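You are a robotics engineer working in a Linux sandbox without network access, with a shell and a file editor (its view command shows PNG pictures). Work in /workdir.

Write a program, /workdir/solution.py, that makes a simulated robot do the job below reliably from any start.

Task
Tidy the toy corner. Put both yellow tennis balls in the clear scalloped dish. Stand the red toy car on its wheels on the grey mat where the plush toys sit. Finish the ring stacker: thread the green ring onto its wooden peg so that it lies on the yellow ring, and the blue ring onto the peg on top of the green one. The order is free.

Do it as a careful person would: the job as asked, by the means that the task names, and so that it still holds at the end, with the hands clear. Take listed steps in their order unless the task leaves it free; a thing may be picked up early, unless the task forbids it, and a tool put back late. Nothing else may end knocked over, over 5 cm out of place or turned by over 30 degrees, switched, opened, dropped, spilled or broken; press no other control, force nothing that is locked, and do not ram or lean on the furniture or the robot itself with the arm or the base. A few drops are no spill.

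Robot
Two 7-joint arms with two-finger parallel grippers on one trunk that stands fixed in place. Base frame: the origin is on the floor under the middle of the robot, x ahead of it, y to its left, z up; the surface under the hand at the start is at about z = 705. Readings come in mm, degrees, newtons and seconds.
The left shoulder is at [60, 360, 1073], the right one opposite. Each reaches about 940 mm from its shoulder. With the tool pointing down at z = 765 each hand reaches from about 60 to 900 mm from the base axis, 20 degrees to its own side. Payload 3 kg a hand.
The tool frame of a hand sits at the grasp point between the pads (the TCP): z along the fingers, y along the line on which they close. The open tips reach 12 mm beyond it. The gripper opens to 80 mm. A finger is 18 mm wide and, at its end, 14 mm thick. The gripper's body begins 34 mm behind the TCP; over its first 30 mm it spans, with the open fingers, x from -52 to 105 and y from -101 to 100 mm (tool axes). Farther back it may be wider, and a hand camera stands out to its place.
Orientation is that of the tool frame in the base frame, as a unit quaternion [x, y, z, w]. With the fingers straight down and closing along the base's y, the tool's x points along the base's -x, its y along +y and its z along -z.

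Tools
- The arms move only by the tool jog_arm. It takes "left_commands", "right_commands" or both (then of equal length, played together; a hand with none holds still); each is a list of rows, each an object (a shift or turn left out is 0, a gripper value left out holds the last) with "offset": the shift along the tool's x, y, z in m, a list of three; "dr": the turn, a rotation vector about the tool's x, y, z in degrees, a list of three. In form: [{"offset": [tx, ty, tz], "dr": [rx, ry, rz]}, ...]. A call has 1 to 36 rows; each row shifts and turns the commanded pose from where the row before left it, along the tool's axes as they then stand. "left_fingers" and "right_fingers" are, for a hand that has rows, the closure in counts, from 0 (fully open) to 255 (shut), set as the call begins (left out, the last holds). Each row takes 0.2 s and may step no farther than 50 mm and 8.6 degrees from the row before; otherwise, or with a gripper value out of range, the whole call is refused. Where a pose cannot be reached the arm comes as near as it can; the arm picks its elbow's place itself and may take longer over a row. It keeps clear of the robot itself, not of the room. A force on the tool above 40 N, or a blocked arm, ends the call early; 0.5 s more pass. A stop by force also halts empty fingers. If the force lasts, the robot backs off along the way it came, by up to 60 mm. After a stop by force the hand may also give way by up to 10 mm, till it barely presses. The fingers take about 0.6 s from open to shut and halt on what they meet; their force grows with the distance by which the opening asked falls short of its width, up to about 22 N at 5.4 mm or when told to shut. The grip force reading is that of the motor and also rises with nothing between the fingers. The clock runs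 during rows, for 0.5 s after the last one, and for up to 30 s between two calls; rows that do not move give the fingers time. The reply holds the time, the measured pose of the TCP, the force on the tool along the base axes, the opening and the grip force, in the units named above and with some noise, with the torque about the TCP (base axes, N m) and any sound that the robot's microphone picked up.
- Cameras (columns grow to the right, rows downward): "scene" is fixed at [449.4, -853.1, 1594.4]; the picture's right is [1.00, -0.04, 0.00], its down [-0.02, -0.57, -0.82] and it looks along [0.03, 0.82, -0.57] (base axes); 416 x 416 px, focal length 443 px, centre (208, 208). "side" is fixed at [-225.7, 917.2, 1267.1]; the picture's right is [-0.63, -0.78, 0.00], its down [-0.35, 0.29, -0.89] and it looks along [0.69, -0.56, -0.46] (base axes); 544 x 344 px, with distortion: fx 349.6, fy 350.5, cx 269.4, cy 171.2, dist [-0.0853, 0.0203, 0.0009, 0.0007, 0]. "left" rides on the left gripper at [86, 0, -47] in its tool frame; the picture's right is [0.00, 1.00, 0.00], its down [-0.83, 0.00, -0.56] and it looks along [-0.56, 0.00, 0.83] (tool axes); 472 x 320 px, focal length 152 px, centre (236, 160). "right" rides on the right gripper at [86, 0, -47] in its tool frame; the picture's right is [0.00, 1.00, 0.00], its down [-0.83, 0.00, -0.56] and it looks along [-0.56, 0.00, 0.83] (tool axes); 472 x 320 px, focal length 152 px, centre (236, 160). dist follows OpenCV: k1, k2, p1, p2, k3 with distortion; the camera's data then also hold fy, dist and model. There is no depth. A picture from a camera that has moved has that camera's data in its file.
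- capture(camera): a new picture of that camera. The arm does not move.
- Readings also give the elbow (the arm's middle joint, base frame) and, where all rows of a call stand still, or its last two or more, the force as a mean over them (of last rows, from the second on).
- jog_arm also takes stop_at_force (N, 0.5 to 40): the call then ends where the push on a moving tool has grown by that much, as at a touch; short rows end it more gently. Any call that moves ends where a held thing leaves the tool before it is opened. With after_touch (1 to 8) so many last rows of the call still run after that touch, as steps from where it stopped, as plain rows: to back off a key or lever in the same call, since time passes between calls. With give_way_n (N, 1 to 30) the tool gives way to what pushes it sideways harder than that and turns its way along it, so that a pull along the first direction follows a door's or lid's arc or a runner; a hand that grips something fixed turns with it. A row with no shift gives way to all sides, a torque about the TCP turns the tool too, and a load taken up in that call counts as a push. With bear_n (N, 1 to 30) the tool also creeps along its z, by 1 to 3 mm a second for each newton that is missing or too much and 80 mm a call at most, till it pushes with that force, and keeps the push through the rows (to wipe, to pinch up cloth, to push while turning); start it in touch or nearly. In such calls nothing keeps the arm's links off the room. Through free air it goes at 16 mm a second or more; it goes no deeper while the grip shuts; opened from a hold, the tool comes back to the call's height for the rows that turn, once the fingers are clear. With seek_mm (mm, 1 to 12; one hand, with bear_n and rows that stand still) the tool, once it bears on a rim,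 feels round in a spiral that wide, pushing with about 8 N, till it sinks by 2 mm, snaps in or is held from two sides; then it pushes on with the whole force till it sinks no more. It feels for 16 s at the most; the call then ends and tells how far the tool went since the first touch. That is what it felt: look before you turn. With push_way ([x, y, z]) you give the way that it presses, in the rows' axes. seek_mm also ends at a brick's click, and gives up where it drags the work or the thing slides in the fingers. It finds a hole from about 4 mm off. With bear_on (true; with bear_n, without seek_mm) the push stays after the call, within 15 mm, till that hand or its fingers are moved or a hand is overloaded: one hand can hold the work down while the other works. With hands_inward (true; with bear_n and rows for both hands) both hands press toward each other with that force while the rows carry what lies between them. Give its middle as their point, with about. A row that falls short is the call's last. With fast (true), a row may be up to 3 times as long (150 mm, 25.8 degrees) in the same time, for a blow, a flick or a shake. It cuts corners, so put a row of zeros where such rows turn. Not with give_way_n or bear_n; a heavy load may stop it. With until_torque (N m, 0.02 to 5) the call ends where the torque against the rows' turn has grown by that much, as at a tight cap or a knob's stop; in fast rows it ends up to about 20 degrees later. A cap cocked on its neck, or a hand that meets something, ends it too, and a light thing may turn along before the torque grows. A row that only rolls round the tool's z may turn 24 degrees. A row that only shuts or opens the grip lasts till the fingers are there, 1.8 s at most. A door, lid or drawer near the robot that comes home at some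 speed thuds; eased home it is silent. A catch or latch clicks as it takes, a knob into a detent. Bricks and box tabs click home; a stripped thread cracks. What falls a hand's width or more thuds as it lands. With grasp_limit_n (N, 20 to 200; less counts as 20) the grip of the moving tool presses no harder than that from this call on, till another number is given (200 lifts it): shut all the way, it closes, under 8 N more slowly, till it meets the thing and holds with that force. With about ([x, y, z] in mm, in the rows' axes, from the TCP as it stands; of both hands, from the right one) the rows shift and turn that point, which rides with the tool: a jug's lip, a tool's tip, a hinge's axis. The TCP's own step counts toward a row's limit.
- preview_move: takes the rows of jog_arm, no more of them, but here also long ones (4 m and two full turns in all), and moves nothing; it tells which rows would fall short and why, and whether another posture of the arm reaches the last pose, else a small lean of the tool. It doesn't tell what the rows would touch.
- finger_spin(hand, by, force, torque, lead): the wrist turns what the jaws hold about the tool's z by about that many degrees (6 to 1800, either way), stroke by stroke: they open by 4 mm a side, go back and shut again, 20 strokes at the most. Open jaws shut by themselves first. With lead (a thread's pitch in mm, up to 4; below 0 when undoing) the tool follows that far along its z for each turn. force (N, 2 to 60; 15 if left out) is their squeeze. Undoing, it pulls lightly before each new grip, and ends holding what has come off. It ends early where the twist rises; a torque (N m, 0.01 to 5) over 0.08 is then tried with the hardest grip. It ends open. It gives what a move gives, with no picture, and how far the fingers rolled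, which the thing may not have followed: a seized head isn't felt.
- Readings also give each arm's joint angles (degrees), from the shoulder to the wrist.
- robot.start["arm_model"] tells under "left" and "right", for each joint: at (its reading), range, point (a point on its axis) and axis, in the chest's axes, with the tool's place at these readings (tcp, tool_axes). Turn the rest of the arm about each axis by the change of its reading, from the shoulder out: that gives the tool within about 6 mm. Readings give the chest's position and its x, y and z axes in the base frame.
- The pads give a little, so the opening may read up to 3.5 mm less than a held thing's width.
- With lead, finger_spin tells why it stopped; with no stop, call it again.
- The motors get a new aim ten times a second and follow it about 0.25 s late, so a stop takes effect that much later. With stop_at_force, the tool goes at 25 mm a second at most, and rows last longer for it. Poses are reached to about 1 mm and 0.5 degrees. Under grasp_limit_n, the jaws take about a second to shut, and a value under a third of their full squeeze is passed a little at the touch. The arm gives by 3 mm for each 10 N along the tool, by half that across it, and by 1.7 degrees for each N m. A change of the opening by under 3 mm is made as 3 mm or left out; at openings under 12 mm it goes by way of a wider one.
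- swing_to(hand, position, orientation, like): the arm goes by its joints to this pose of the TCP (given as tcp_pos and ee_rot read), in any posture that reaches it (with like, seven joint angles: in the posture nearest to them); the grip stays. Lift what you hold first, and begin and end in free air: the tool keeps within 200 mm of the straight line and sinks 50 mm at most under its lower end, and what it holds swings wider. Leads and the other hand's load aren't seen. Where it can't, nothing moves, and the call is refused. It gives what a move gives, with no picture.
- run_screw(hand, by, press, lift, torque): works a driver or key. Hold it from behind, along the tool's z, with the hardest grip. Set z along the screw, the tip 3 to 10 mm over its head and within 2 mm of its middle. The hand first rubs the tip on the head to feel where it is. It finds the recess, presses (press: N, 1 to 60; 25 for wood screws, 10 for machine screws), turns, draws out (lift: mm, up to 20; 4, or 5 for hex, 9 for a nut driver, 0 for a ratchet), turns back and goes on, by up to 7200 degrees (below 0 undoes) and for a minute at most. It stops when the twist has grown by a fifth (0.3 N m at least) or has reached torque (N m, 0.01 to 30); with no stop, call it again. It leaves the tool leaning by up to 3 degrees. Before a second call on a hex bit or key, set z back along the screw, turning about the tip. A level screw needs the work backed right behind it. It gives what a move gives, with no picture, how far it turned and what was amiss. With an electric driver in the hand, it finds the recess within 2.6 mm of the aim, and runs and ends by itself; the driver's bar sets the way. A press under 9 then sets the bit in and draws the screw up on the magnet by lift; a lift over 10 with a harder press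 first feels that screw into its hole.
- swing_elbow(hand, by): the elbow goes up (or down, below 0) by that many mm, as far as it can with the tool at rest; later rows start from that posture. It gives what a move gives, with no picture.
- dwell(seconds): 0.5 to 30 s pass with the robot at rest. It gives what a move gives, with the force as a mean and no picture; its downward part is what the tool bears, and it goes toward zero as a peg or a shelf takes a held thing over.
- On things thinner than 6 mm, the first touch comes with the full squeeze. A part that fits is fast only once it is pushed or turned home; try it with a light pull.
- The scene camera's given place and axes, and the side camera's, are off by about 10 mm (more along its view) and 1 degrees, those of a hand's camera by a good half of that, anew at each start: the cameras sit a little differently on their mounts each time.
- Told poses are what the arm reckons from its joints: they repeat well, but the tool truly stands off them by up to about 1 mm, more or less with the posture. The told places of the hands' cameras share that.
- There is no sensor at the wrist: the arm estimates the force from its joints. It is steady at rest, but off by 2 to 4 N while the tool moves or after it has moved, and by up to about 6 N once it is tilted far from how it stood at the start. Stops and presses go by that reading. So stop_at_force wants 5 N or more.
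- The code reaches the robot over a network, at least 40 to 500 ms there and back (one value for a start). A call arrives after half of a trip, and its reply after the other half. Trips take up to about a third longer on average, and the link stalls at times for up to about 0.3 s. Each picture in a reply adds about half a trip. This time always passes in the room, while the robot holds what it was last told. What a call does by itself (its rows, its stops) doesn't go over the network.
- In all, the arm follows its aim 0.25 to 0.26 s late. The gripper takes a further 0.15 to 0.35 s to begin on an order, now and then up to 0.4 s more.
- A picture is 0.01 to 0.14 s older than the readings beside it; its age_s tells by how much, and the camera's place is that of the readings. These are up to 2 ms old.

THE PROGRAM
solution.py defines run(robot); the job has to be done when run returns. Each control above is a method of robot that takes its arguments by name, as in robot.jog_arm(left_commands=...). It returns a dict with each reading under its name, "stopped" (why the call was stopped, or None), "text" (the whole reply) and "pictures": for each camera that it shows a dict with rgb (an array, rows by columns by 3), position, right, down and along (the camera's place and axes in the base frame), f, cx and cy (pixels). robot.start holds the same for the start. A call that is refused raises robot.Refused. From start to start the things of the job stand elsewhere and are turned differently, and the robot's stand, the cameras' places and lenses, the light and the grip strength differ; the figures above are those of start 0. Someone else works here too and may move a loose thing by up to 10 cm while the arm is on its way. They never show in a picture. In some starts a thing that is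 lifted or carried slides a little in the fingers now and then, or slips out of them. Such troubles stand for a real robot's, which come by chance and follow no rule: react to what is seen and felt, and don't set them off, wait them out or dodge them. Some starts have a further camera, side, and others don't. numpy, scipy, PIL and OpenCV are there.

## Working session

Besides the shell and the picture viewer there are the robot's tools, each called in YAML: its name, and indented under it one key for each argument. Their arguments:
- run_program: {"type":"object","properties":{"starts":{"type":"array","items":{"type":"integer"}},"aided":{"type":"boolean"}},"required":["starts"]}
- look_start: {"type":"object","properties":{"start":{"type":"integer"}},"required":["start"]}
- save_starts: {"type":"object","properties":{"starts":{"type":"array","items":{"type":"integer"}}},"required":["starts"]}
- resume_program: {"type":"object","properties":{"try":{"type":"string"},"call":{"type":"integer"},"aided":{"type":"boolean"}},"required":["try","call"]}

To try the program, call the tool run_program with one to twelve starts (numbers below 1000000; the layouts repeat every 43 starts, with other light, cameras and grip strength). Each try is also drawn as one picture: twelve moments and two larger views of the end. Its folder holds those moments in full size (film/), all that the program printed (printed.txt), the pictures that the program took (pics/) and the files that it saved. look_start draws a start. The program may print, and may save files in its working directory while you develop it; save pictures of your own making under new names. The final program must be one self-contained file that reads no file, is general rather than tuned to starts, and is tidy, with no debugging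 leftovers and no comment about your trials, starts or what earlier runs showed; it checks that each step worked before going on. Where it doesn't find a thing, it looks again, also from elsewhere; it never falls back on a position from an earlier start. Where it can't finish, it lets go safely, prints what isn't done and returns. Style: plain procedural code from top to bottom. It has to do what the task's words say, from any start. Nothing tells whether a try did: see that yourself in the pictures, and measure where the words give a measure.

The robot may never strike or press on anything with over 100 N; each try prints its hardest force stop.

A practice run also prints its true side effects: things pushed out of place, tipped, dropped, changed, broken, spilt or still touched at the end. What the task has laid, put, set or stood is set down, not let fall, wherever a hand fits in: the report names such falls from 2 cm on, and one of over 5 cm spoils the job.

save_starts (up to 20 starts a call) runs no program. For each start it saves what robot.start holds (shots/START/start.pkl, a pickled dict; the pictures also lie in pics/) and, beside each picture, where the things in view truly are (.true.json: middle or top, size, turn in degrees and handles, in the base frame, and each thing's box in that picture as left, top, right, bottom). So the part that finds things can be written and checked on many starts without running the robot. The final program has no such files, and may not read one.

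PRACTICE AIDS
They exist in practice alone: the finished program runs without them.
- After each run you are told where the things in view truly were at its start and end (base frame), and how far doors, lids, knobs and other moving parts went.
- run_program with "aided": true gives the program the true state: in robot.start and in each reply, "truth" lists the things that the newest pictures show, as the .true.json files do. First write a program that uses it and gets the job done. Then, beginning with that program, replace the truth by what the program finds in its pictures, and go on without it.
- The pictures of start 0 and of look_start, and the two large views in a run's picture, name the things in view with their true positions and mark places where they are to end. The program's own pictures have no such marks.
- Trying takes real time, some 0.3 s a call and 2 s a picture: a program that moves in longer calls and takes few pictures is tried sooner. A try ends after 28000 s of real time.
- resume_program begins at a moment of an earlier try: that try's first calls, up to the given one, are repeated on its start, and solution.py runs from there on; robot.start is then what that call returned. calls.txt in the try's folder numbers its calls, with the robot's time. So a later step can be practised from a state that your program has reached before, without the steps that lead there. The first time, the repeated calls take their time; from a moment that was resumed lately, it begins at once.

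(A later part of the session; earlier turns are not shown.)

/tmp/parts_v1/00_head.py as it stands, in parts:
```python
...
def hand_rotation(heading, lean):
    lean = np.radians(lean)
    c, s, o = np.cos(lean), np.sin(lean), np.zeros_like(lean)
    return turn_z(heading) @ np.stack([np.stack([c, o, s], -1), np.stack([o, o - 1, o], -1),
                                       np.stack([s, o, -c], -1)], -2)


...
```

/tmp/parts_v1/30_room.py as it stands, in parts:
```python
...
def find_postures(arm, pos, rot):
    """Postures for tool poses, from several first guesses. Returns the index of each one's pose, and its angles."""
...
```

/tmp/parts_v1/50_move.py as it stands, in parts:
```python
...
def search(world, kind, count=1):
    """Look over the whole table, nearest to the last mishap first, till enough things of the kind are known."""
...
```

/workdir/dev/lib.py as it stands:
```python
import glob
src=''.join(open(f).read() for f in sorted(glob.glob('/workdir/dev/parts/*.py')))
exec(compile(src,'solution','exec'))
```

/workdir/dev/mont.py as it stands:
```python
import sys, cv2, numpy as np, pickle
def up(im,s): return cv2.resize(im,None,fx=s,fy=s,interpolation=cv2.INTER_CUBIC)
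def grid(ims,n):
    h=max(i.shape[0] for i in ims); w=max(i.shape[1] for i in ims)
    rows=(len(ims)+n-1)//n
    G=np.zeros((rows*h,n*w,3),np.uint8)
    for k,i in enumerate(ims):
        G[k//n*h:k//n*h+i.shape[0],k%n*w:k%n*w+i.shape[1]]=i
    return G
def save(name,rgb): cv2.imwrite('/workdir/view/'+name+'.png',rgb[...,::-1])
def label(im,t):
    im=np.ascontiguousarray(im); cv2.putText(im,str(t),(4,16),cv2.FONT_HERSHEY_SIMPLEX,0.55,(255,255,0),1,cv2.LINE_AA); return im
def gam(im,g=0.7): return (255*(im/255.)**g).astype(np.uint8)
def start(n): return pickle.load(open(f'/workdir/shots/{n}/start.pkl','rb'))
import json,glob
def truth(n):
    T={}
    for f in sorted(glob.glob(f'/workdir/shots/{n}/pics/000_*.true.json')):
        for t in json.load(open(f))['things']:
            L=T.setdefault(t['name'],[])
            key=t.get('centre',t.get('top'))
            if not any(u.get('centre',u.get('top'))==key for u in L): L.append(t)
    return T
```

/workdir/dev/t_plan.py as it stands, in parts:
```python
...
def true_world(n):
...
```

run_program:
  starts: [86,87,88,90,91,93,95,99,102,105,113,149]
  aided: true

```text
start 86: the program ran to its end; ended at 333 s after 141 calls; force stops 0; side effects: none; picture: runs/014_start86/film.png
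truly, at the start (base frame, mm): tennis ball middle [554.0, 588.0, 738.0], turned -4.0 degrees; clear scalloped dish middle [544.0, 312.0, 720.0], turned 68.0 degrees; tennis ball middle [321.0, 652.0, 738.0], turned 166.0 degrees; toy car middle [912.0, 179.0, 736.0], turned -19.0 degrees; grey top top [865.0, 659.0, 705.0], turned -90.0 degrees; green stacking ring middle [280.0, 209.0, 714.0], turned -1.0 degrees; ring stacker middle [632.0, 52.0, 776.0], turned -170.0 degrees; blue stacking ring middle [480.0, -61.0, 714.0], turned -90.0 degrees; yellow stacking ring middle [632.0, 52.0, 766.0], turned -171.0 degrees; orange stacking ring middle [632.0, 52.0, 748.0], turned -171.0 degrees; red stacking ring middle [632.0, 52.0, 730.0], turned -170.0 degrees; red cube block middle [630.0, -140.0, 721.0], turned -90.0 degrees; blue cylinder block middle [608.0, -193.0, 724.0], turned -73.0 degrees; shape sorter lid middle [763.0, -215.0, 794.0], turned to -0.0 degrees (shut 0.0, open 115.0); yellow triangle block middle [635.0, -243.0, 724.0], turned -56.0 degrees; shape sorter box middle [765.0, -215.0, 747.0], turned -90.0 degrees
truly, at the end (base frame, mm): tennis ball middle [590.0, 308.0, 742.0], turned 8.0 degrees; clear scalloped dish middle [544.0, 312.0, 720.0], turned 68.0 degrees; tennis ball middle [511.0, 326.0, 742.0], turned 165.0 degrees; toy car middle [810.0, 586.0, 736.0], turned 4.0 degrees; grey top top [865.0, 659.0, 705.0], turned -90.0 degrees; green stacking ring middle [631.0, 53.0, 784.0], turned 102.0 degrees; ring stacker middle [632.0, 52.0, 776.0], turned -171.0 degrees; blue stacking ring middle [632.0, 52.0, 802.0], turned -90.0 degrees; glockenspiel mallet middle [512.0, -470.0, 713.0], turned -90.0 degrees; toy glockenspiel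 middle [600.0, -470.0, 718.0], turned -90.0 degrees
truly, parts that move: shape sorter lid turns from 0 (shut) to 115 (open) degrees: -0 at the start, -0 to -0 on the way, -0 at the end; rear wheels of the red toy car turns from 0 (shut) to 360 (open) degrees: 0 at the start, -430.2 to 0 on the way, -423.8 at the end; front wheels of the red toy car turns from 0 (shut) to 360 (open) degrees: 0 at the start, -332.9 to 0 on the way, -311.2 at the end
t61 grasp car left place False (0.2s)
t63 approach car FAILED (2.0s)
t71 forget car@[913. 178. 736.] (0.0s)
t143 STOP jog_arm green z27 the held thing left the tool; the commanded pose i
t143 carry place None (1.3s)
end t333 pics 42 cpu 74

start 87: the program ran to its end; ended at 275 s after 124 calls; force stops 0; side effects: none; picture: runs/014_start87/film.png
truly, at the start (base frame, mm): tennis ball middle [491.0, 268.0, 738.0], turned 142.0 degrees; clear scalloped dish middle [525.0, -105.0, 720.0], turned -113.0 degrees; tennis ball middle [320.0, 45.0, 738.0], turned -98.0 degrees; toy car middle [771.0, -117.0, 736.0], turned 64.0 degrees; grey top top [865.0, 209.0, 705.0], turned -90.0 degrees; green stacking ring middle [290.0, -300.0, 714.0], turned -7.0 degrees; ring stacker middle [698.0, -360.0, 776.0], turned 44.0 degrees; blue stacking ring middle [543.0, -378.0, 714.0], turned 98.0 degrees; yellow stacking ring middle [698.0, -360.0, 766.0], turned 44.0 degrees; orange stacking ring middle [698.0, -360.0, 748.0], turned 44.0 degrees; red stacking ring middle [698.0, -360.0, 730.0], turned 44.0 degrees; red cube block middle [630.0, -590.0, 721.0], turned -90.0 degrees; blue cylinder block middle [608.0, -643.0, 724.0], turned -73.0 degrees; shape sorter lid middle [763.0, -665.0, 794.0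], turned to -0.0 degrees (shut 0.0, open 115.0)
truly, at the end (base frame, mm): tennis ball middle [565.0, -132.0, 742.0], turned 142.0 degrees; clear scalloped dish middle [525.0, -105.0, 720.0], turned -113.0 degrees; tennis ball middle [499.0, -82.0, 742.0], turned -98.0 degrees; toy car middle [769.0, 137.0, 736.0], turned 69.0 degrees; grey top top [865.0, 209.0, 705.0], turned -90.0 degrees; green stacking ring middle [698.0, -362.0, 784.0], turned 26.0 degrees; ring stacker middle [698.0, -360.0, 776.0], turned 44.0 degrees; blue stacking ring middle [699.0, -360.0, 802.0], turned 97.0 degrees
truly, parts that move: shape sorter lid turns from 0 (shut) to 115 (open) degrees: -0 at the start, -0 to -0 on the way, -0 at the end; rear wheels of the red toy car turns from 0 (shut) to 360 (open) degrees: 0 at the start, 0 to 2.1 on the way, 2.1 at the end; left birch drawer slides from 0 (shut) to 304 (open) mm: 0 at the start, 0 to 0 on the way, 0 at the end; front wheels of the red toy car turns from 0 (shut) to 360 (open) degrees: 0 at the start, -0.6 to 0.6 on the way, 0.6 at the end; top grey drawer slides from 0 (shut) to 296 (open) mm: 0 at the start, 0 to 0 on the way, 0 at the end; middle grey drawer slides from 0 (shut) to 296 (open) mm: 0 at the start, 0 to 0 on the way, 0 at the end
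end t275 pics 34 cpu 63

start 88: the program ran to its end; ended at 328 s after 154 calls; force stops 0; side effects: none; picture: runs/014_start88/film.png
truly, at the start (base frame, mm): tennis ball middle [583.0, 736.0, 738.0], turned 127.0 degrees; clear scalloped dish middle [542.0, 432.0, 720.0], turned -27.0 degrees; tennis ball middle [380.0, 745.0, 738.0], turned 74.0 degrees; toy car middle [896.0, 246.0, 736.0], turned -128.0 degrees; grey top top [865.0, 658.0, 705.0], turned -90.0 degrees; green stacking ring middle [293.0, 89.0, 714.0], turned 152.0 degrees; ring stacker middle [548.0, 146.0, 776.0], turned 12.0 degrees; blue stacking ring middle [416.0, 80.0, 714.0], turned -90.0 degrees; yellow stacking ring middle [548.0, 146.0, 766.0], turned 12.0 degrees; orange stacking ring middle [548.0, 146.0, 748.0], turned 12.0 degrees; red stacking ring middle [548.0, 146.0, 730.0], turned 12.0 degrees; red cube block middle [630.0, -140.0, 721.0], turned -90.0 degrees; blue cylinder block middle [608.0, -193.0, 724.0], turned -73.0 degrees; shape sorter lid middle [763.0, -215.0, 794.0], turned to -0.0 degrees (shut 0.0, open 115.0); yellow triangle block middle [635.0, -243.0, 724.0], turned -56.0 degrees; shape sorter box middle [765.0, -215.0, 747.0], turned -90.0 degrees
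truly, at the end (base frame, mm): tennis ball middle [521.0, 466.0, 742.0], turned 127.0 degrees; clear scalloped dish middle [542.0, 432.0, 720.0], turned -27.0 degrees; tennis ball middle [579.0, 409.0, 742.0], turned 60.0 degrees; toy car middle [807.0, 584.0, 736.0], turned -168.0 degrees; grey top top [865.0, 658.0, 705.0], turned -90.0 degrees; green stacking ring middle [548.0, 146.0, 784.0], turned 134.0 degrees; ring stacker middle [548.0, 146.0, 776.0], turned 12.0 degrees; blue stacking ring middle [549.0, 146.0, 802.0], turned -95.0 degrees; glockenspiel mallet middle [512.0, -470.0, 713.0], turned -90.0 degrees; toy glockenspiel middle [600.0, -470.0, 718.0], turned -90.0 degrees
truly, parts that move: shape sorter lid turns from 0 (shut) to 115 (open) degrees: -0 at the start, -0 to -0 on the way, -0 at the end; front wheels of the red toy car turns from 0 (shut) to 360 (open) degrees: 0 at the start, -0.9 to 330.4 on the way, 327.2 at the end; left birch drawer slides from 0 (shut) to 304 (open) mm: 0 at the start, 0 to 0 on the way, 0 at the end; rear wheels of the red toy car turns from 0 (shut) to 360 (open) degrees: 0 at the start, -3.5 to 462 on the way, 461.9 at the end; music box drum turns from 0 (shut) to 360 (open) degrees: 0 at the start, 0 to 0 on the way, 0 at the end
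t90 grasp car left place False (0.2s)
t92 approach car FAILED (2.3s)
t101 forget car@[826. 246. 736.] (0.0s)
end t328 pics 42 cpu 75

start 90: the program ran to its end; ended at 322 s after 142 calls; force stops 0; side effects: none; picture: runs/014_start90/film.png
truly, at the start (base frame, mm): tennis ball middle [520.0, 314.0, 738.0], turned 160.0 degrees; clear scalloped dish middle [615.0, 0.0, 720.0], turned 180.0 degrees; tennis ball middle [367.0, 57.0, 738.0], turned -143.0 degrees; toy car middle [921.0, 127.0, 736.0], turned -94.0 degrees; grey top top [915.0, 408.0, 705.0], turned -90.0 degrees; green stacking ring middle [456.0, -315.0, 714.0], turned 10.0 degrees; ring stacker middle [888.0, -196.0, 776.0], turned -15.0 degrees; blue stacking ring middle [590.0, -178.0, 714.0], turned -88.0 degrees; rear wheels of the red toy car middle [924.0, 163.0, 721.0], turned to -0.0 degrees (shut 0.0, open 360.0); red cube block middle [680.0, -390.0, 721.0], turned -90.0 degrees; yellow stacking ring middle [888.0, -196.0, 766.0], turned -15.0 degrees; front wheels of the red toy car middle [918.0, 91.0, 721.0], turned to -0.0 degrees (shut 0.0, open 360.0); orange stacking ring middle [888.0, -196.0, 748.0], turned -15.0 degrees; blue cylinder block middle [658.0, -443.0, 724.0], turned -73.0 degrees; red stacking ring middle [888.0, -196.0, 730.0], turned -15.0 degrees; shape sorter lid middle [813.0, -465.0, 794.0], turned to -0.0 degrees (shut 0.0, open 115.0)
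truly, at the end (base frame, mm): tennis ball middle [594.0, 34.0, 742.0], turned 160.0 degrees; clear scalloped dish middle [615.0, 0.0, 720.0], turned 180.0 degrees; tennis ball middle [626.0, -44.0, 742.0], turned -142.0 degrees; toy car middle [858.0, 333.0, 736.0], turned -17.0 degrees; grey top top [915.0, 408.0, 705.0], turned -90.0 degrees; green stacking ring middle [888.0, -196.0, 784.0], turned 48.0 degrees; ring stacker middle [888.0, -196.0, 776.0], turned -15.0 degrees; blue stacking ring middle [890.0, -196.0, 802.0], turned -140.0 degrees
truly, parts that move: rear wheels of the red toy car turns from 0 (shut) to 360 (open) degrees: -0 at the start, -1.5 to 2.2 on the way, 0.2 at the end; front wheels of the red toy car turns from 0 (shut) to 360 (open) degrees: -0 at the start, -133.9 to -0 on the way, -133.7 at the end; shape sorter lid turns from 0 (shut) to 115 (open) degrees: -0 at the start, -0 to -0 on the way, -0 at the end; left birch drawer slides from 0 (shut) to 304 (open) mm: 0 at the start, 0 to 0 on the way, 0 at the end; top grey drawer slides from 0 (shut) to 296 (open) mm: 0 at the start, 0 to 0 on the way, 0 at the end; middle birch drawer slides from 0 (shut) to 304 (open) mm: 0 at the start, 0 to 0 on the way, 0 at the end; middle grey drawer slides from 0 (shut) to 296 (open) mm: 0 at the start, 0 to 0 on the way, 0 at the end; music box drum turns from 0 (shut) to 360 (open) degrees: 0 at the start, 0 to 0 on the way, 0 at the end
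t123 grasp green right place False (0.2s)
end t322 pics 40 cpu 83

start 91: the program ran to its end; ended at 286 s after 129 calls; force stops 0; side effects: none; picture: runs/014_start91/film.png
truly, at the start (base frame, mm): tennis ball middle [591.0, 396.0, 738.0], turned -97.0 degrees; clear scalloped dish middle [648.0, 98.0, 720.0], turned -78.0 degrees; tennis ball middle [321.0, 418.0, 738.0], turned -38.0 degrees; toy car middle [902.0, 95.0, 736.0], turned 23.0 degrees; grey top top [865.0, 459.0, 705.0], turned -90.0 degrees; green stacking ring middle [385.0, 65.0, 714.0], turned -99.0 degrees; ring stacker middle [781.0, -135.0, 776.0], turned 134.0 degrees; blue stacking ring middle [530.0, -109.0, 714.0], turned 38.0 degrees
truly, at the end (base frame, mm): tennis ball middle [635.0, 136.0, 742.0], turned -97.0 degrees; clear scalloped dish middle [648.0, 98.0, 720.0], turned -78.0 degrees; tennis ball middle [658.0, 53.0, 742.0], turned -98.0 degrees; toy car middle [795.0, 366.0, 736.0], turned 36.0 degrees; grey top top [865.0, 459.0, 705.0], turned -90.0 degrees; green stacking ring middle [784.0, -134.0, 784.0], turned -130.0 degrees; ring stacker middle [781.0, -135.0, 776.0], turned 134.0 degrees; blue stacking ring middle [781.0, -134.0, 802.0], turned 30.0 degrees; green hexagon block middle [608.0, -499.0, 724.0], turned -39.0 degrees
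truly, parts that move: shape sorter lid turns from 0 (shut) to 115 (open) degrees: -0 at the start, -0 to -0 on the way, -0 at the end; rear wheels of the red toy car turns from 0 (shut) to 360 (open) degrees: 0 at the start, -5.3 to 1.9 on the way, -5.3 at the end; front wheels of the red toy car turns from 0 (shut) to 360 (open) degrees: 0 at the start, -0.8 to 1.9 on the way, 1.3 at the end
t95 STOP jog_arm green z27 the held thing left the tool; the commanded pose i
t95 carry place None (1.2s)
t116 grasp green left place False (0.1s)
end t286 pics 38 cpu 79

start 93: the program ran to its end; ended at 396 s after 167 calls; force stops 0; side effects: none; picture: runs/014_start93/film.png
truly, at the start (base frame, mm): tennis ball middle [642.0, 303.0, 738.0], turned 168.0 degrees; clear scalloped dish middle [598.0, -79.0, 720.0], turned 168.0 degrees; tennis ball middle [362.0, 293.0, 738.0], turned -72.0 degrees; toy car middle [906.0, -163.0, 736.0], turned 87.0 degrees; grey top top [915.0, 208.0, 705.0], turned -90.0 degrees; green stacking ring middle [300.0, -155.0, 714.0], turned -174.0 degrees; ring stacker middle [865.0, -359.0, 776.0], turned -115.0 degrees; blue stacking ring middle [537.0, -374.0, 714.0], turned 68.0 degrees
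truly, at the end (base frame, mm): tennis ball middle [593.0, -43.0, 742.0], turned 156.0 degrees; clear scalloped dish middle [598.0, -79.0, 720.0], turned 168.0 degrees; tennis ball middle [570.0, -121.0, 742.0], turned -154.0 degrees; toy car middle [968.0, -94.0, 736.0], turned 38.0 degrees; grey top top [915.0, 208.0, 705.0], turned -90.0 degrees; green stacking ring middle [864.0, -358.0, 784.0], turned -117.0 degrees; ring stacker middle [865.0, -359.0, 776.0], turned -115.0 degrees; blue stacking ring middle [866.0, -358.0, 802.0], turned 94.0 degrees
truly, parts that move: shape sorter lid turns from 0 (shut) to 115 (open) degrees: -0 at the start, -0 to -0 on the way, -0 at the end; rear wheels of the red toy car turns from 0 (shut) to 360 (open) degrees: 0 at the start, -58.9 to 500 on the way, 500 at the end; front wheels of the red toy car turns from 0 (shut) to 360 (open) degrees: 0 at the start, -0.8 to 555.1 on the way, 555.1 at the end
t108 grasp car right place False (0.3s)
t108 plan_pick car@[968. -95. 736.] NONE (0.3s)
t114 approach car FAILED (1.9s)
t114 plan_pick car@[968. -94. 736.] NONE (0.3s)
t121 approach car FAILED (1.9s)
t311 plan_pick car@[967. -95. 736.] NONE (0.3s)
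t326 approach car FAILED (2.5s)
t326 plan_pick car@[967. -94. 736.] NONE (0.3s)
t330 approach car FAILED (1.7s)
t330 plan_pick car@[967. -94. 736.] NONE (0.3s)
t333 approach car FAILED (1.6s)
t333 plan_pick car@[967. -95. 736.] NONE (0.3s)
t342 approach car FAILED (1.6s)
t342 plan_pick car@[967. -95. 736.] NONE (0.3s)
t345 approach car FAILED (1.6s)
t345 plan_pick car@[967. -95. 736.] NONE (0.3s)
t350 approach car FAILED (2.0s)
t350 plan_pick car@[967. -95. 736.] NONE (0.3s)
t354 approach car FAILED (1.9s)
t354 plan_pick car@[967. -95. 736.] NONE (0.3s)
t357 approach car FAILED (2.0s)
t357 plan_pick car@[967. -95. 736.] NONE (0.3s)
t361 approach car FAILED (1.9s)
t361 plan_pick car@[967. -95. 736.] NONE (0.3s)
t364 approach car FAILED (1.9s)
t364 plan_pick car@[967. -95. 736.] NONE (0.3s)
t367 approach car FAILED (1.9s)
t367 plan_pick car@[967. -95. 736.] NONE (0.2s)
t370 approach car FAILED (1.8s)
Not done: the red car is not on the mat
end t396 pics 49 cpu 98

start 95: the program ran to its end; ended at 315 s after 134 calls; force stops 0; side effects: none; picture: runs/014_start95/film.png
truly, at the start (base frame, mm): tennis ball middle [611.0, 319.0, 738.0], turned -33.0 degrees; clear scalloped dish middle [550.0, -87.0, 720.0], turned -90.0 degrees; tennis ball middle [478.0, 170.0, 738.0], turned 44.0 degrees; toy car middle [925.0, -134.0, 736.0], turned -46.0 degrees; grey top top [915.0, 308.0, 705.0], turned -90.0 degrees; green stacking ring middle [353.0, -101.0, 714.0], turned 153.0 degrees; ring stacker middle [682.0, -289.0, 776.0], turned -13.0 degrees; blue stacking ring middle [530.0, -427.0, 714.0], turned -90.0 degrees; yellow stacking ring middle [682.0, -289.0, 766.0], turned -13.0 degrees; orange stacking ring middle [682.0, -289.0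, 748.0], turned -13.0 degrees; red stacking ring middle [682.0, -289.0, 730.0], turned -13.0 degrees; red cube block middle [680.0, -490.0, 721.0], turned -90.0 degrees; blue cylinder block middle [658.0, -543.0, 724.0], turned -73.0 degrees; shape sorter lid middle [813.0, -565.0, 794.0], turned to -0.0 degrees (shut 0.0, open 115.0); yellow triangle block middle [685.0, -593.0, 724.0], turned -56.0 degrees
truly, at the end (base frame, mm): tennis ball middle [549.0, -135.0, 742.0], turned -32.0 degrees; clear scalloped dish middle [550.0, -87.0, 720.0], turned -90.0 degrees; tennis ball middle [538.0, -51.0, 742.0], turned 44.0 degrees; toy car middle [857.0, 281.0, 736.0], turned 38.0 degrees; grey top top [915.0, 308.0, 705.0], turned -90.0 degrees; green stacking ring middle [683.0, -288.0, 784.0], turned 153.0 degrees; ring stacker middle [682.0, -289.0, 776.0], turned -13.0 degrees; blue stacking ring middle [683.0, -289.0, 802.0], turned -70.0 degrees
truly, parts that move: shape sorter lid turns from 0 (shut) to 115 (open) degrees: -0 at the start, -0 to -0 on the way, -0 at the end; rear wheels of the red toy car turns from 0 (shut) to 360 (open) degrees: -0 at the start, -1.9 to 0.2 on the way, -1.9 at the end; front wheels of the red toy car turns from 0 (shut) to 360 (open) degrees: -0 at the start, -330.9 to -0 on the way, -330.9 at the end; left birch drawer slides from 0 (shut) to 304 (open) mm: 0 at the start, 0 to 0 on the way, 0 at the end; top grey drawer slides from 0 (shut) to 296 (open) mm: 0 at the start, 0 to 0 on the way, 0 at the end; middle grey drawer slides from 0 (shut) to 296 (open) mm: 0 at the start, 0 to 0 on the way, 0 at the end
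end t315 pics 38 cpu 72

start 99: the program ran to its end; ended at 400 s after 146 calls; force stops 0; side effects: none; picture: runs/014_start99/film.png
truly, at the start (base frame, mm): tennis ball middle [585.0, 387.0, 738.0], turned -82.0 degrees; clear scalloped dish middle [635.0, 150.0, 720.0], turned 93.0 degrees; tennis ball middle [332.0, 361.0, 738.0], turned 117.0 degrees; toy car middle [874.0, -75.0, 736.0], turned -153.0 degrees; grey top top [865.0, 459.0, 705.0], turned -90.0 degrees; green stacking ring middle [339.0, -347.0, 714.0], turned 141.0 degrees; ring stacker middle [650.0, -230.0, 776.0], turned -90.0 degrees; blue stacking ring middle [523.0, -153.0, 714.0], turned -87.0 degrees; yellow stacking ring middle [650.0, -230.0, 766.0], turned -90.0 degrees; orange stacking ring middle [650.0, -230.0, 748.0], turned -90.0 degrees; red stacking ring middle [650.0, -230.0, 730.0], turned -90.0 degrees; red cube block middle [630.0, -340.0, 721.0], turned -90.0 degrees; blue cylinder block middle [608.0, -393.0, 724.0], turned -73.0 degrees; yellow triangle block middle [635.0, -443.0, 724.0], turned -56.0 degrees; shape sorter lid middle [763.0, -415.0, 794.0], turned to -0.0 degrees (shut 0.0, open 115.0); left birch drawer middle [381.0, -56.0, 591.0], slid to 0.0 (shut 0.0, open 304.0)
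truly, at the end (base frame, mm): tennis ball middle [676.0, 161.0, 742.0], turned -87.0 degrees; clear scalloped dish middle [635.0, 150.0, 720.0], turned 94.0 degrees; tennis ball middle [599.0, 169.0, 742.0], turned 117.0 degrees; toy car middle [798.0, 385.0, 736.0], turned -130.0 degrees; grey top top [865.0, 459.0, 705.0], turned -90.0 degrees; green stacking ring middle [651.0, -229.0, 784.0], turned 142.0 degrees; ring stacker middle [650.0, -230.0, 776.0], turned -90.0 degrees; blue stacking ring middle [650.0, -232.0, 802.0], turned -86.0 degrees; green hexagon block middle [608.0, -499.0, 724.0], turned -39.0 degrees
truly, parts that move: shape sorter lid turns from 0 (shut) to 115 (open) degrees: -0 at the start, -0 to -0 on the way, -0 at the end; left birch drawer slides from 0 (shut) to 304 (open) mm: 0 at the start, 0 to 0 on the way, 0 at the end; front wheels of the red toy car turns from 0 (shut) to 360 (open) degrees: 0 at the start, -3.9 to 0.1 on the way, -1 at the end; rear wheels of the red toy car turns from 0 (shut) to 360 (open) degrees: 0 at the start, -1 to 252.1 on the way, 249.3 at the end; top grey drawer slides from 0 (shut) to 296 (open) mm: 0 at the start, 0 to 0 on the way, 0 at the end; middle grey drawer slides from 0 (shut) to 296 (open) mm: 0 at the start, 0 to 0 on the way, 0 at the end
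t349 STOP jog_arm  the held thing left the tool; the commanded pose i
end t400 pics 42 cpu 88

start 102: the program ran to its end; ended at 376 s after 157 calls; force stops 0; side effects: none; picture: runs/014_start102/film.png
truly, at the start (base frame, mm): tennis ball middle [676.0, 303.0, 738.0], turned 60.0 degrees; clear scalloped dish middle [697.0, -23.0, 720.0], turned 176.0 degrees; tennis ball middle [335.0, 183.0, 738.0], turned 20.0 degrees; toy car middle [894.0, -140.0, 736.0], turned -67.0 degrees; grey top top [915.0, 209.0, 705.0], turned -90.0 degrees; green stacking ring middle [401.0, -181.0, 714.0], turned -14.0 degrees; ring stacker middle [698.0, -357.0, 776.0], turned -161.0 degrees; blue stacking ring middle [645.0, -207.0, 714.0], turned -31.0 degrees; yellow stacking ring middle [698.0, -357.0, 766.0], turned -162.0 degrees; orange stacking ring middle [698.0, -357.0, 748.0], turned -162.0 degrees; red stacking ring middle [698.0, -357.0, 730.0], turned -161.0 degrees; front wheels of the red toy car middle [908.0, -173.0, 721.0], turned to -0.0 degrees (shut 0.0, open 360.0); red cube block middle [680.0, -590.0, 721.0], turned -90.0 degrees; rear wheels of the red toy car middle [880.0, -107.0, 721.0], turned to -0.0 degrees (shut 0.0, open 360.0)
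truly, at the end (base frame, mm): tennis ball middle [746.0, -36.0, 742.0], turned 60.0 degrees; clear scalloped dish middle [697.0, -23.0, 720.0], turned 176.0 degrees; tennis ball middle [661.0, -24.0, 742.0], turned 21.0 degrees; toy car middle [805.0, 122.0, 736.0], turned -165.0 degrees; grey top top [915.0, 209.0, 705.0], turned -90.0 degrees; green stacking ring middle [699.0, -358.0, 784.0], turned -14.0 degrees; ring stacker middle [698.0, -357.0, 776.0], turned -161.0 degrees; blue stacking ring middle [699.0, -358.0, 802.0], turned -30.0 degrees
truly, parts that move: front wheels of the red toy car turns from 0 (shut) to 360 (open) degrees: -0 at the start, -2.9 to -0 on the way, -2.8 at the end; rear wheels of the red toy car turns from 0 (shut) to 360 (open) degrees: -0 at the start, -3.6 to 157.4 on the way, 155.4 at the end; left birch drawer slides from 0 (shut) to 304 (open) mm: 0 at the start, 0 to 0 on the way, 0 at the end; shape sorter lid turns from 0 (shut) to 115 (open) degrees: -0 at the start, -0 to -0 on the way, -0 at the end; top grey drawer slides from 0 (shut) to 296 (open) mm: 0 at the start, 0 to 0 on the way, 0 at the end; middle grey drawer slides from 0 (shut) to 296 (open) mm: 0 at the start, 0 to 0 on the way, 0 at the end
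t205 grasp blue right place False (0.2s)
end t375 pics 41 cpu 89

start 105: the program ran to its end; ended at 291 s after 128 calls; force stops 0; side effects: none; picture: runs/014_start105/film.png
truly, at the start (base frame, mm): tennis ball middle [630.0, 404.0, 738.0], turned -76.0 degrees; clear scalloped dish middle [680.0, 137.0, 720.0], turned 164.0 degrees; tennis ball middle [291.0, 535.0, 738.0], turned 68.0 degrees; toy car middle [931.0, 183.0, 736.0], turned 62.0 degrees; grey top top [865.0, 459.0, 705.0], turned -90.0 degrees; green stacking ring middle [334.0, -69.0, 714.0], turned -47.0 degrees; ring stacker middle [678.0, -153.0, 776.0], turned -127.0 degrees; blue stacking ring middle [522.0, -65.0, 714.0], turned -5.0 degrees; yellow stacking ring middle [678.0, -153.0, 766.0], turned -128.0 degrees; orange stacking ring middle [678.0, -153.0, 748.0], turned -128.0 degrees; red stacking ring middle [678.0, -153.0, 730.0], turned -127.0 degrees; red cube block middle [630.0, -340.0, 721.0], turned -90.0 degrees; blue cylinder block middle [608.0, -393.0, 724.0], turned -73.0 degrees; shape sorter lid middle [763.0, -415.0, 794.0], turned to -0.0 degrees (shut 0.0, open 115.0); yellow triangle block middle [635.0, -443.0, 724.0], turned -56.0 degrees
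truly, at the end (base frame, mm): tennis ball middle [670.0, 175.0, 742.0], turned -76.0 degrees; clear scalloped dish middle [682.0, 138.0, 720.0], turned 165.0 degrees; tennis ball middle [684.0, 95.0, 742.0], turned -12.0 degrees; toy car middle [817.0, 414.0, 736.0], turned 160.0 degrees; grey top top [865.0, 459.0, 705.0], turned -90.0 degrees; green stacking ring middle [679.0, -153.0, 784.0], turned -40.0 degrees; ring stacker middle [678.0, -153.0, 776.0], turned -127.0 degrees; blue stacking ring middle [680.0, -154.0, 802.0], turned -5.0 degrees; green hexagon block middle [608.0, -499.0, 724.0], turned -39.0 degrees
truly, parts that move: shape sorter lid turns from 0 (shut) to 115 (open) degrees: -0 at the start, -0 to -0 on the way, -0 at the end; rear wheels of the red toy car turns from 0 (shut) to 360 (open) degrees: 0 at the start, -5.4 to 0 on the way, -5.3 at the end; front wheels of the red toy car turns from 0 (shut) to 360 (open) degrees: 0 at the start, 0 to 298.1 on the way, 298.1 at the end
end t291 pics 36 cpu 64

start 113: the program ran to its end; ended at 386 s after 179 calls; force stops 0; side effects: none; picture: runs/014_start113/film.png
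truly, at the start (base frame, mm): tennis ball middle [704.0, 239.0, 738.0], turned 25.0 degrees; clear scalloped dish middle [635.0, -55.0, 720.0], turned -24.0 degrees; tennis ball middle [407.0, 322.0, 738.0], turned -144.0 degrees; toy car middle [877.0, -44.0, 736.0], turned -138.0 degrees; grey top top [965.0, 208.0, 705.0], turned -90.0 degrees; green stacking ring middle [419.0, -348.0, 714.0], turned -82.0 degrees; ring stacker middle [920.0, -382.0, 776.0], turned -124.0 degrees; blue stacking ring middle [612.0, -374.0, 714.0], turned -50.0 degrees; front wheels of the red toy car middle [850.0, -68.0, 721.0], turned to -0.0 degrees (shut 0.0, open 360.0); rear wheels of the red toy car middle [904.0, -20.0, 721.0], turned to -0.0 degrees (shut 0.0, open 360.0)
truly, at the end (base frame, mm): tennis ball middle [645.0, -22.0, 742.0], turned 25.0 degrees; clear scalloped dish middle [635.0, -55.0, 720.0], turned -24.0 degrees; tennis ball middle [611.0, -98.0, 742.0], turned 152.0 degrees; toy car middle [898.0, 209.0, 736.0], turned -154.0 degrees; grey top top [965.0, 208.0, 705.0], turned -90.0 degrees; green stacking ring middle [921.0, -380.0, 784.0], turned -51.0 degrees; ring stacker middle [920.0, -382.0, 776.0], turned -124.0 degrees; blue stacking ring middle [921.0, -383.0, 802.0], turned -6.0 degrees
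truly, parts that move: front wheels of the red toy car turns from 0 (shut) to 360 (open) degrees: -0 at the start, -109.4 to -0 on the way, -109.4 at the end; rear wheels of the red toy car turns from 0 (shut) to 360 (open) degrees: -0 at the start, -87.4 to -0 on the way, -87.4 at the end; shape sorter lid turns from 0 (shut) to 115 (open) degrees: -0 at the start, -0 to -0 on the way, -0 at the end
t0 plan_route NONE (0.8s)
t112 grasp car left place False (0.3s)
t168 STOP jog_arm green z27 the held thing left the tool; the commanded pose i
t168 carry place None (1.2s)
end t386 pics 44 cpu 90

start 149: the program ran to its end; ended at 295 s after 133 calls; force stops 0; side effects: none; picture: runs/014_start149/film.png
truly, at the start (base frame, mm): tennis ball middle [641.0, 257.0, 738.0], turned -173.0 degrees; clear scalloped dish middle [613.0, 21.0, 720.0], turned 16.0 degrees; tennis ball middle [385.0, 255.0, 738.0], turned 35.0 degrees; toy car middle [890.0, -249.0, 736.0], turned -90.0 degrees; grey top top [915.0, 309.0, 705.0], turned -90.0 degrees; green stacking ring middle [424.0, -247.0, 714.0], turned 9.0 degrees; ring stacker middle [723.0, -291.0, 776.0], turned -12.0 degrees; blue stacking ring middle [581.0, -291.0, 714.0], turned -102.0 degrees; yellow stacking ring middle [723.0, -291.0, 766.0], turned -12.0 degrees; orange stacking ring middle [723.0, -291.0, 748.0], turned -12.0 degrees; red stacking ring middle [723.0, -291.0, 730.0], turned -12.0 degrees; red cube block middle [680.0, -490.0, 721.0], turned -90.0 degrees; rear wheels of the red toy car middle [890.0, -213.0, 721.0], turned to 0.0 degrees (shut 0.0, open 360.0); front wheels of the red toy car middle [890.0, -285.0, 721.0], turned to 0.0 degrees (shut 0.0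, open 360.0); blue cylinder block middle [658.0, -543.0, 724.0], turned -73.0 degrees; shape sorter lid middle [813.0, -565.0, 794.0], turned to -0.0 degrees (shut 0.0, open 115.0)
truly, at the end (base frame, mm): tennis ball middle [659.0, 6.0, 742.0], turned -143.0 degrees; clear scalloped dish middle [613.0, 21.0, 720.0], turned 16.0 degrees; tennis ball middle [588.0, 44.0, 742.0], turned 35.0 degrees; toy car middle [857.0, 237.0, 736.0], turned -9.0 degrees; grey top top [915.0, 309.0, 705.0], turned -90.0 degrees; green stacking ring middle [724.0, -292.0, 784.0], turned 9.0 degrees; ring stacker middle [723.0, -291.0, 776.0], turned -12.0 degrees; blue stacking ring middle [724.0, -291.0, 802.0], turned -100.0 degrees
truly, parts that move: rear wheels of the red toy car turns from 0 (shut) to 360 (open) degrees: 0 at the start, -27.2 to 0 on the way, -24.2 at the end; front wheels of the red toy car turns from 0 (shut) to 360 (open) degrees: 0 at the start, -11.7 to 0 on the way, -11.7 at the end; shape sorter lid turns from 0 (shut) to 115 (open) degrees: -0 at the start, -0 to -0 on the way, -0 at the end
end t295 pics 38 cpu 73
```

```bash
cd /workdir; grep -n "" runs/014_start93/log.txt | sed -n 20,66p | cut -c1-215; echo; grep -n -B12 -A4 "STOP" runs/014_start99/log.txt | cut -c1-215; echo; grep -n -B9 "moved clear" runs/014_start105/log.txt | cut -c1-215; head -8 runs/014_start113/log.txt | cut -c1-200
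```

```text
20:  #20 t47 swing_to l   p [480.3  89.7 948.2] q [43, 14, -2, 119, -26, 73, -36] dq 2 F [2.5, 0.0, 2.5] w 79.9  
21: #21 look 6 left ma(q0.56 d429)@[711. -15. 705.] di(q0.41 d386)[-3.2 -2.9] ba(q0.78 d389)[-1.  -1.7] ba(q0.71 d366)[-1.8 -1.8]
22:t47 survey scene [ 0.5  2.2 17.5] [0.9 0.5 0.1] right [-2.   1.6 -1.8] [-0.3  0.6  0.6] left [-0.7  4.9 -2.6] [ 0.5 -0.1  0.6] side [ 4.8  1.1 -8.3] [ 0.5 -0.4  0.4] corner [710.5 -15.  705. ] (13.0s)
23:t47 plan_pick car@[ 905. -164.  737.] right drag c20.4 head -4 lean 30 -> [ 825. -175.  736.] (3.1s)
24:  #22 t52 swing_to l   p [480.5  89.6 995.2] q [43, 10, -2, 117, -25, 78, -38] dq 0 F [2.0, 0.9, 2.0] w 79.9  
25:  #23 t55 swing_to l   p [144.6 220.3 979.4] q [5, -35, 50, 159, 17, 101, 4] dq 1 F [0.5, 0.5, 5.7] w 79.9  
26:  #24 t57 swing_to l   p [ 359.7  295.1 1094.9] q [12, -46, 0, 155, 0, 71, 12] dq 1 F [0.4, -0.4, 1.2] w 79.9  
27:  #25 t60 swing_to r   p [ 679.2 -425.8 1070.9] q [-9, 6, 4, 114, -8, 46, -85] dq 7 F [0.6, -0.6, -0.4] w 79.9  
28:  #26 t62 swing_to r   p [ 848.5 -124.3  867.8] q [23, 54, -8, 76, -14, 23, -144] dq 0 F [0.7, -0.7, -0.2] w 79.9  
29: #27 look 7 right st(q0.61 d313)[-0.8 -0.8] ca(q0.96 d220)[-0.7 -0.8]y-0
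30:t62 plan_pick car@[ 905. -164.  736.] right drag c18.9 head -3 lean 30 -> [ 825. -175.  736.] (2.9s)
31:  #28 t67 jog_arm r 1  p [ 847.4 -124.3  869. ] q [22, 53, -7, 77, -14, 22, -146]  F [0.6, -0.9, 0.2] w 79.9  
32:  #29 t69 jog_arm r 1 80 p [ 847.3 -124.   868.7] q [22, 53, -7, 77, -14, 22, -146]  F [0.3, -0.9, 0.2] w 55.1  
33:  #30 t74 jog_arm r 21  p [ 847.7 -123.8  766.5] q [22, 66, -8, 70, -16, 17, -142]  F [-0.1, -0.9, 0.9] w 55.1  
34: #31 look 8 right ca(q0.86 d122)[-0.5 -0.8]y-1
35:  #32 t77 jog_arm r 10  p [ 873.8 -126.1  725.3] q [19, 79, -6, 51, -14, 23, -144]  F [-0.2, 0.3, -0.3] w 55.1  
36:  #33 t79 jog_arm r 1 255 p [ 873.5 -126.3  724.9] q [19, 79, -6, 51, -14, 23, -144]  F [0.0, 0.0, -0.2] w 32.2  
37:t79 grasp car right drag True (0.3s)
38:  #34 t83 jog_arm r 10  p [ 829.4 -124.3  725.2] q [34, 80, -25, 49, -6, 47, -94]  F [1.5, -0.3, 1.6] w 32.2  
39:t83 carry drag [ 851.1 -151.1  736.6] (1.4s)
40:  #35 t85 jog_arm r 1 80 p [ 829.8 -125.2  724.6] q [34, 80, -25, 49, -6, 47, -95]  F [1.4, -0.1, -1.6] w 55.1  
41:  #36 t88 jog_arm r 10  p [ 813.1 -106.2  867.6] q [40, 59, -26, 66, -9, 50, -96]  F [0.3, -0.1, -0.7] w 55.1  
42: #37 look 9 right di(q0.48 d335)[-2.9 -2.9] st(q0.63 d306)[-0.8 -0.6] ca(q0.98 d220)[-0.9 -1.4]y0 bl(q0.57 d458)[-2.1 -1. ]
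43:      moved toy car [906.0, -163.0, 736.0] -> [824.0, -174.0, 736.0]
44:t88 plan_pick car@[ 823. -175.  736.] right place c8.2 head 40 lean 35 -> [806.  90. 736.] (1.6s)
45:  #38 t91 jog_arm r 1 0 p [ 813.3 -106.3  867.7] q [40, 59, -26, 66, -9, 50, -96]  F [0.3, 0.0, -0.6] w 79.9  
46:  #39 t94 swing_to r   p [ 815.8 -225.1  881.2] q [8, 43, 3, 90, -18, 27, -128] dq 1 F [0.0, -1.0, 0.1] w 79.9  
47:  #40 t96 swing_to r   p [ 798.7 -195.7  890.2] q [-29, 53, 44, 98, -38, 15, -192] dq 1 F [0.3, -1.5, -0.1] w 79.9  
48: #41 look 10 right ma(q0.75 d336)@[710. -15. 705.] di(q0.49 d346)[-2.6 -2.8] st(q0.65 d305)[-0.6 -0.7] ca(q0.99 d243)[-0.6 -0.6]y-0
49:t96 plan_pick car@[ 823. -175.  736.] right place c6.9 head 40 lean 35 -> [805.  90. 736.] (1.7s)
50:  #42 t100 jog_arm r 1  p [ 799.4 -195.2  888.6] q [-28, 53, 44, 97, -38, 15, -192]  F [-0.2, -1.8, 0.0] w 79.9  
51:  #43 t105 jog_arm r 20  p [ 799.4 -195.1  791.6] q [-23, 63, 37, 92, -42, 8, -191]  F [0.1, -0.9, 1.2] w 79.9  
52: #44 look 11 right ma(q0.35 d262)@[710. -15. 705.] ca(q0.92 d218)[ 0.4 -0.6]y-2
53:      moved toy car [824.0, -174.0, 736.0] -> [968.0, -94.0, 736.0]
54:  #45 t108 jog_arm r 7  p [ 798.4 -194.7  890.1] q [-29, 53, 45, 97, -39, 16, -191]  F [0.3, -0.6, 0.2] w 79.9  
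55:t108 grasp car right place False (0.3s)
56:t108 plan_pick car@[968. -95. 736.] NONE (0.3s)
57:  #46 t111 swing_to r   p [ 894.6 -204.9  883.9] q [-10, 62, 30, 67, -23, 28, -193] dq 1 F [-0.7, 0.0, 0.5] w 79.9  
58:  #47 t114 swing_to r   p [ 929.5 -118.   947.2] q [9, 71, 15, 36, -5, 41, -198] dq 1 F [0.0, -0.2, 1.8] w 79.9  
59: #48 look 12 right ma(q0.47 d426)@[710. -15. 705.] ca(q0.97 d299)[-0.2 -0.1]y-1
60:t114 approach car FAILED (1.9s)
61:t114 plan_pick car@[968. -94. 736.] NONE (0.3s)
62:  #49 t118 swing_to r   p [859.7 -68.6 947.5] q [19, 61, 3, 47, -5, 56, -146] dq 2 F [1.2, -0.4, 0.1] w 79.9  
63:  #50 t121 swing_to r   p [787.4 -71.4 971.3] q [27, 51, -5, 56, -8, 72, -93] dq 1 F [-0.2, -0.7, 0.1] w 79.9  
64: #51 look 13 right ma(q0.73 d371)@[710. -15. 705.] di(q0.67 d381)[-2.4 -3.1] ca(q0.89 d339)[-0.8 -0.3]y-1 ba(q0.81 d567)[-1.2 -1.6] bl(q0.75 d498)[-2.1 -1.1] gr(q1.00 d621)[-3.7 -1.5]
65:t121 approach car FAILED (1.9s)
66:t121 plan_pick green@[ 296. -156.  714.] right place c6.9 head -130 lean 44 -> [ 864. -360.  784.] (2.9s)

165-  #114 t324 jog_arm l 1 0 p [601.8 168.4 744.8] q [19, 62, 4, 71, -9, 92, -5]  F [-0.1, -1.4, -0.3] w 80.0  
166-  #115 t326 jog_arm l 10  p [632.4 150.9 880.5] q [20, 56, 4, 59, -8, 109, -6]  F [0.0, -0.2, -0.6] w 80.0  
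167- #116 look 34 left di(q0.81 d244)[-2.9 -0.1] ca(q1.00 d374)[-0.2  0.6]y-0 ba(q0.75 d330)[-0.4 -0.3] ba(q0.93 d238)[-0.2 -0.2]
168-t326 plan_pick ball@[585. 387. 738.] left place c6.0 head -165 lean 15 -> [678. 162. 748.] (1.4s)
169-  #117 t332 swing_to l   p [598.5 390.6 890.2] q [1, 20, -6, 117, 6, 58, 7] dq 1 F [-0.1, 1.9, -1.4] w 80.0  
170- #118 look 35 left di(q0.76 d332)[-1.8 -0.7] ca(q0.89 d353)[-0.1  0.3]y-0 ba(q0.91 d232)[-0.5 -0.3] ba(q0.76 d311)[-0.2 -0.2]
171-t332 plan_pick ball@[585. 387. 738.] left place c5.6 head -165 lean 15 -> [680. 162. 748.] (1.5s)
172-  #119 t336 jog_arm l 1  p [597.3 390.2 890. ] q [1, 20, -6, 118, 6, 57, 7]  F [0.4, 1.7, -0.6] w 80.0  
173-  #120 t341 jog_arm l 20  p [598.3 390.4 790.8] q [1, 32, -4, 117, 8, 46, 6]  F [-0.3, 1.8, -0.1] w 80.0  
174- #121 look 36 left di(q0.61 d275)[-1.3  2.4] ba(q0.94 d136)[-0.5 -0.3]
175-  #122 t345 jog_arm l 11  p [585.3 386.8 741.9] q [1, 37, -4, 118, 8, 41, 6]  F [-0.1, 1.7, -0.2] w 80.0  
176-  #123 t349 jog_arm l 1 255 p [585.3 386.8 740.8] q [1, 37, -4, 118, 8, 41, 6]  F [-0.3, 1.7, -0.1] w 42.8 stopped in row 1 (left hand): the held thing left the tool; the commanded pose is now the measured one 
177:t349 STOP jog_arm  the held thing left the tool; the commanded pose i
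178-t349 grasp ball left place True (0.1s)
179-  #124 t352 jog_arm l 7  p [615.5 312.8 764.4] q [6, 38, -2, 112, 6, 46, 10]  F [0.2, 2.5, -1.0] w 42.8  
180- #125 look 37 scene di(q0.86 d2474)[-1.8 -0.7] st(q0.63 d2147)[-0.3 -1.2] ca(q0.94 d2678)[-0.1  0.3]y-0 baH[-0.3 -0.3  7.6] bl(q0.77 d2119)[-0.5 -0. ] ba(q0.96 d2495)[-0.1 -0.1] bl?(q0.73 d2272)[-11.9 125.6]
181-  #126 t357 jog_arm l 12  p [680.6 162.9 789.9] q [15, 47, 1, 88, 6, 58, 23]  F [0.0, 3.0, -0.2] w 42.8  

t0 plan_route NONE (0.8s)
  #1 t7 swing_to l   p [ 517.6  273.8 1143.3] q [-34, -47, 45, 159, -29, 5, 12] dq 1 F [0.4, -3.8, -0.4] w 80.1  
  #2 t10 swing_to l   p [ 359.7  286.8 1094.7] q [13, -46, 1, 155, 1, 70, 13] dq 1 F [-1.7, -0.2, -0.5] w 80.1  
  #3 t12 swing_to r   p [ 511.4 -359.6 1016.9] q [4, -11, 2, 140, -24, 55, -20] dq 2 F [-0.2, -0.2, -0.4] w 80.1  
  #4 t13 swing_to r   p [ 499.8 -478.4  948.1] q [-1, -4, -5, 145, -50, 47, -58] dq 3 F [0.1, 0.4, 0.2] w 80.1  
 #5 look 1 right st(q0.88 d530)[-0.3 -1.8] gr(q1.00 d372)[ 2.3 -2.2] bl(q1.00 d368)[ 1.4 -2.2]
  #6 t18 swing_to r   p [ 725.1 -400.2  971.1] q [-1, 34, -3, 83, 1, 75, -4] dq 1 F [-0.5, -0.4, 0.9] w 80.1  
 #7 look 2 right ma(q0.30 d511)@[761. -20. 705.] st(q0.78 d382)[-1.5 -1. ] ca(q0.97 d523)[-0.7 -4.2]y0 bl(q1.00 d323)[ 1.4 -1.5]
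```

```bash
cd /workdir; cat > dev/t_moves.py <<'E'
import glob,re,numpy as np
for f in sorted(glob.glob('/workdir/runs/0*/log.txt')):
    if int(f.split('/')[-2][:3])<7 or '010_' in f: continue
    L=open(f).read().split('\n'); held=None
    for i,l in enumerate(L):
        m=re.search(r'grasp (\w+) \w+ \w+ True',l)
        if m: held=m.group(1)
        if 'plan_pick' in l: held=None
        m=re.search(r'moved (.*) \[(.*)\] -> \[(.*)\]',l)
        if m:
            a,b=[np.array(eval(m.group(k))) for k in (2,3)]
            if held and held in m.group(1): continue
            if np.linalg.norm(a-b)>8:
                far=lambda p:min(np.hypot(p[0]-60,p[1]-s*360) for s in (1,-1))
                print(f.split('/')[-2],m.group(1),a,b,'d %.0f'%np.linalg.norm(a-b),'far %.0f -> %.0f'%(far(a),far(b)),'held',held)
E
python3 dev/t_moves.py
```

```text
007_start19 toy car [825. 308. 736.] [734. 343. 736.] d 97 far 767 -> 674 held None
008_start11 green stacking ring [ 380. -284.  714.] [ 327. -255.  714.] d 60 far 329 -> 287 held None
008_start11 green stacking ring [ 327. -255.  714.] [ 306. -244.  714.] d 24 far 287 -> 272 held None
008_start12 green stacking ring [ 366. -100.  714.] [394. -46. 714.] d 61 far 402 -> 458 held None
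008_start15 green stacking ring [ 330. -290.  714.] [ 366. -325.  714.] d 50 far 279 -> 308 held None
008_start9 toy car [ 925. -134.  736.] [864. -70. 736.] d 88 far 894 -> 855 held None
009_start45 toy car [809. 276. 736.] [867. 306. 736.] d 65 far 754 -> 809 held None
009_start46 green stacking ring [344. 170. 714.] [334. 229. 714.] d 60 far 342 -> 304 held None
009_start53 toy car [916. 232. 736.] [859. 256. 736.] d 62 far 866 -> 806 held None
014_start102 blue stacking ring [ 645. -207.  714.] [ 586. -223.  714.] d 61 far 605 -> 544 held None
014_start113 toy car [751. 126. 736.] [805. 110. 736.] d 56 far 730 -> 786 held None
014_start86 toy car [912. 179. 736.] [824. 210. 736.] d 93 far 871 -> 779 held None
014_start88 toy car [825. 247. 736.] [733. 227. 736.] d 94 far 773 -> 686 held None
014_start90 green stacking ring [ 456. -315.  714.] [ 523. -348.  714.] d 75 far 399 -> 463 held None
014_start91 green stacking ring [425.  41. 714.] [421. -32. 714.] d 73 far 485 -> 488 held None
014_start93 toy car [ 824. -174.  736.] [968. -94. 736.] d 165 far 786 -> 946 held None
```

```bash
cd /workdir/dev; python3 - <<'E'
from t_plan import *
w=true_world(7); arm=w['arms']['right']; sh=arm['points'][0]
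print(arm['range'])
for z in (724,735,752):
  for dh in (0,22):
    out=[]
    for lean in (21,30,38,46,52,58,65):
        d=np.arange(840,960,2.0); az=np.radians(16)
        pos=np.column_stack([sh[0]+d*np.cos(az),sh[1]+d*np.sin(az),np.full(len(d),z)])
        i,a=find_postures(arm,pos,np.tile(hand_rotation(16.+dh,float(lean)),(len(d),1,1)))
        out.append('L%d %s'%(lean,(d[i].max(),a[d[i].argmax()][[3,5]].round().tolist()) if len(i) else None))
    print(z,dh,' '.join(out).replace('np.float64',''))
E
```

```text
[[-164.  -99. -164.    6. -164.  -33. -209.]
 [ 164.   99.  164.  174.  164.  179.  119.]]
724 0 L21 ((852.0), [27.0, 42.0]) L30 ((868.0), [23.0, 32.0]) L38 ((874.0), [32.0, 18.0]) L46 ((876.0), [34.0, 7.0]) L52 ((872.0), [36.0, -2.0]) L58 ((864.0), [38.0, -11.0]) L65 ((848.0), [45.0, -24.0])
724 22 L21 ((846.0), [32.0, 42.0]) L30 ((854.0), [43.0, 28.0]) L38 ((856.0), [48.0, 17.0]) L46 ((870.0), [36.0, 18.0]) L52 ((874.0), [30.0, 15.0]) L58 ((872.0), [31.0, 12.0]) L65 ((872.0), [27.0, 15.0])
735 0 L21 ((854.0), [32.0, 40.0]) L30 ((870.0), [26.0, 32.0]) L38 ((880.0), [31.0, 19.0]) L46 ((880.0), [34.0, 7.0]) L52 ((878.0), [35.0, -1.0]) L58 ((870.0), [37.0, -10.0]) L65 ((856.0), [43.0, -22.0])
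735 22 L21 ((848.0), [34.0, 42.0]) L30 ((858.0), [42.0, 29.0]) L38 ((860.0), [48.0, 18.0]) L46 ((874.0), [36.0, 19.0]) L52 ((880.0), [28.0, 15.0]) L58 ((878.0), [29.0, 13.0]) L65 ((876.0), [28.0, 15.0])
752 0 L21 ((858.0), [31.0, 42.0]) L30 ((876.0), [27.0, 33.0]) L38 ((884.0), [29.0, 22.0]) L46 ((888.0), [27.0, 12.0]) L52 ((886.0), [32.0, 2.0]) L58 ((880.0), [34.0, -7.0]) L65 ((868.0), [39.0, -19.0])
752 22 L21 ((852.0), [34.0, 43.0]) L30 ((862.0), [43.0, 30.0]) L38 ((866.0), [48.0, 20.0]) L46 ((878.0), [38.0, 19.0]) L52 ((886.0), [28.0, 16.0]) L58 ((886.0), [27.0, 13.0]) L65 ((884.0), [25.0, 14.0])
```

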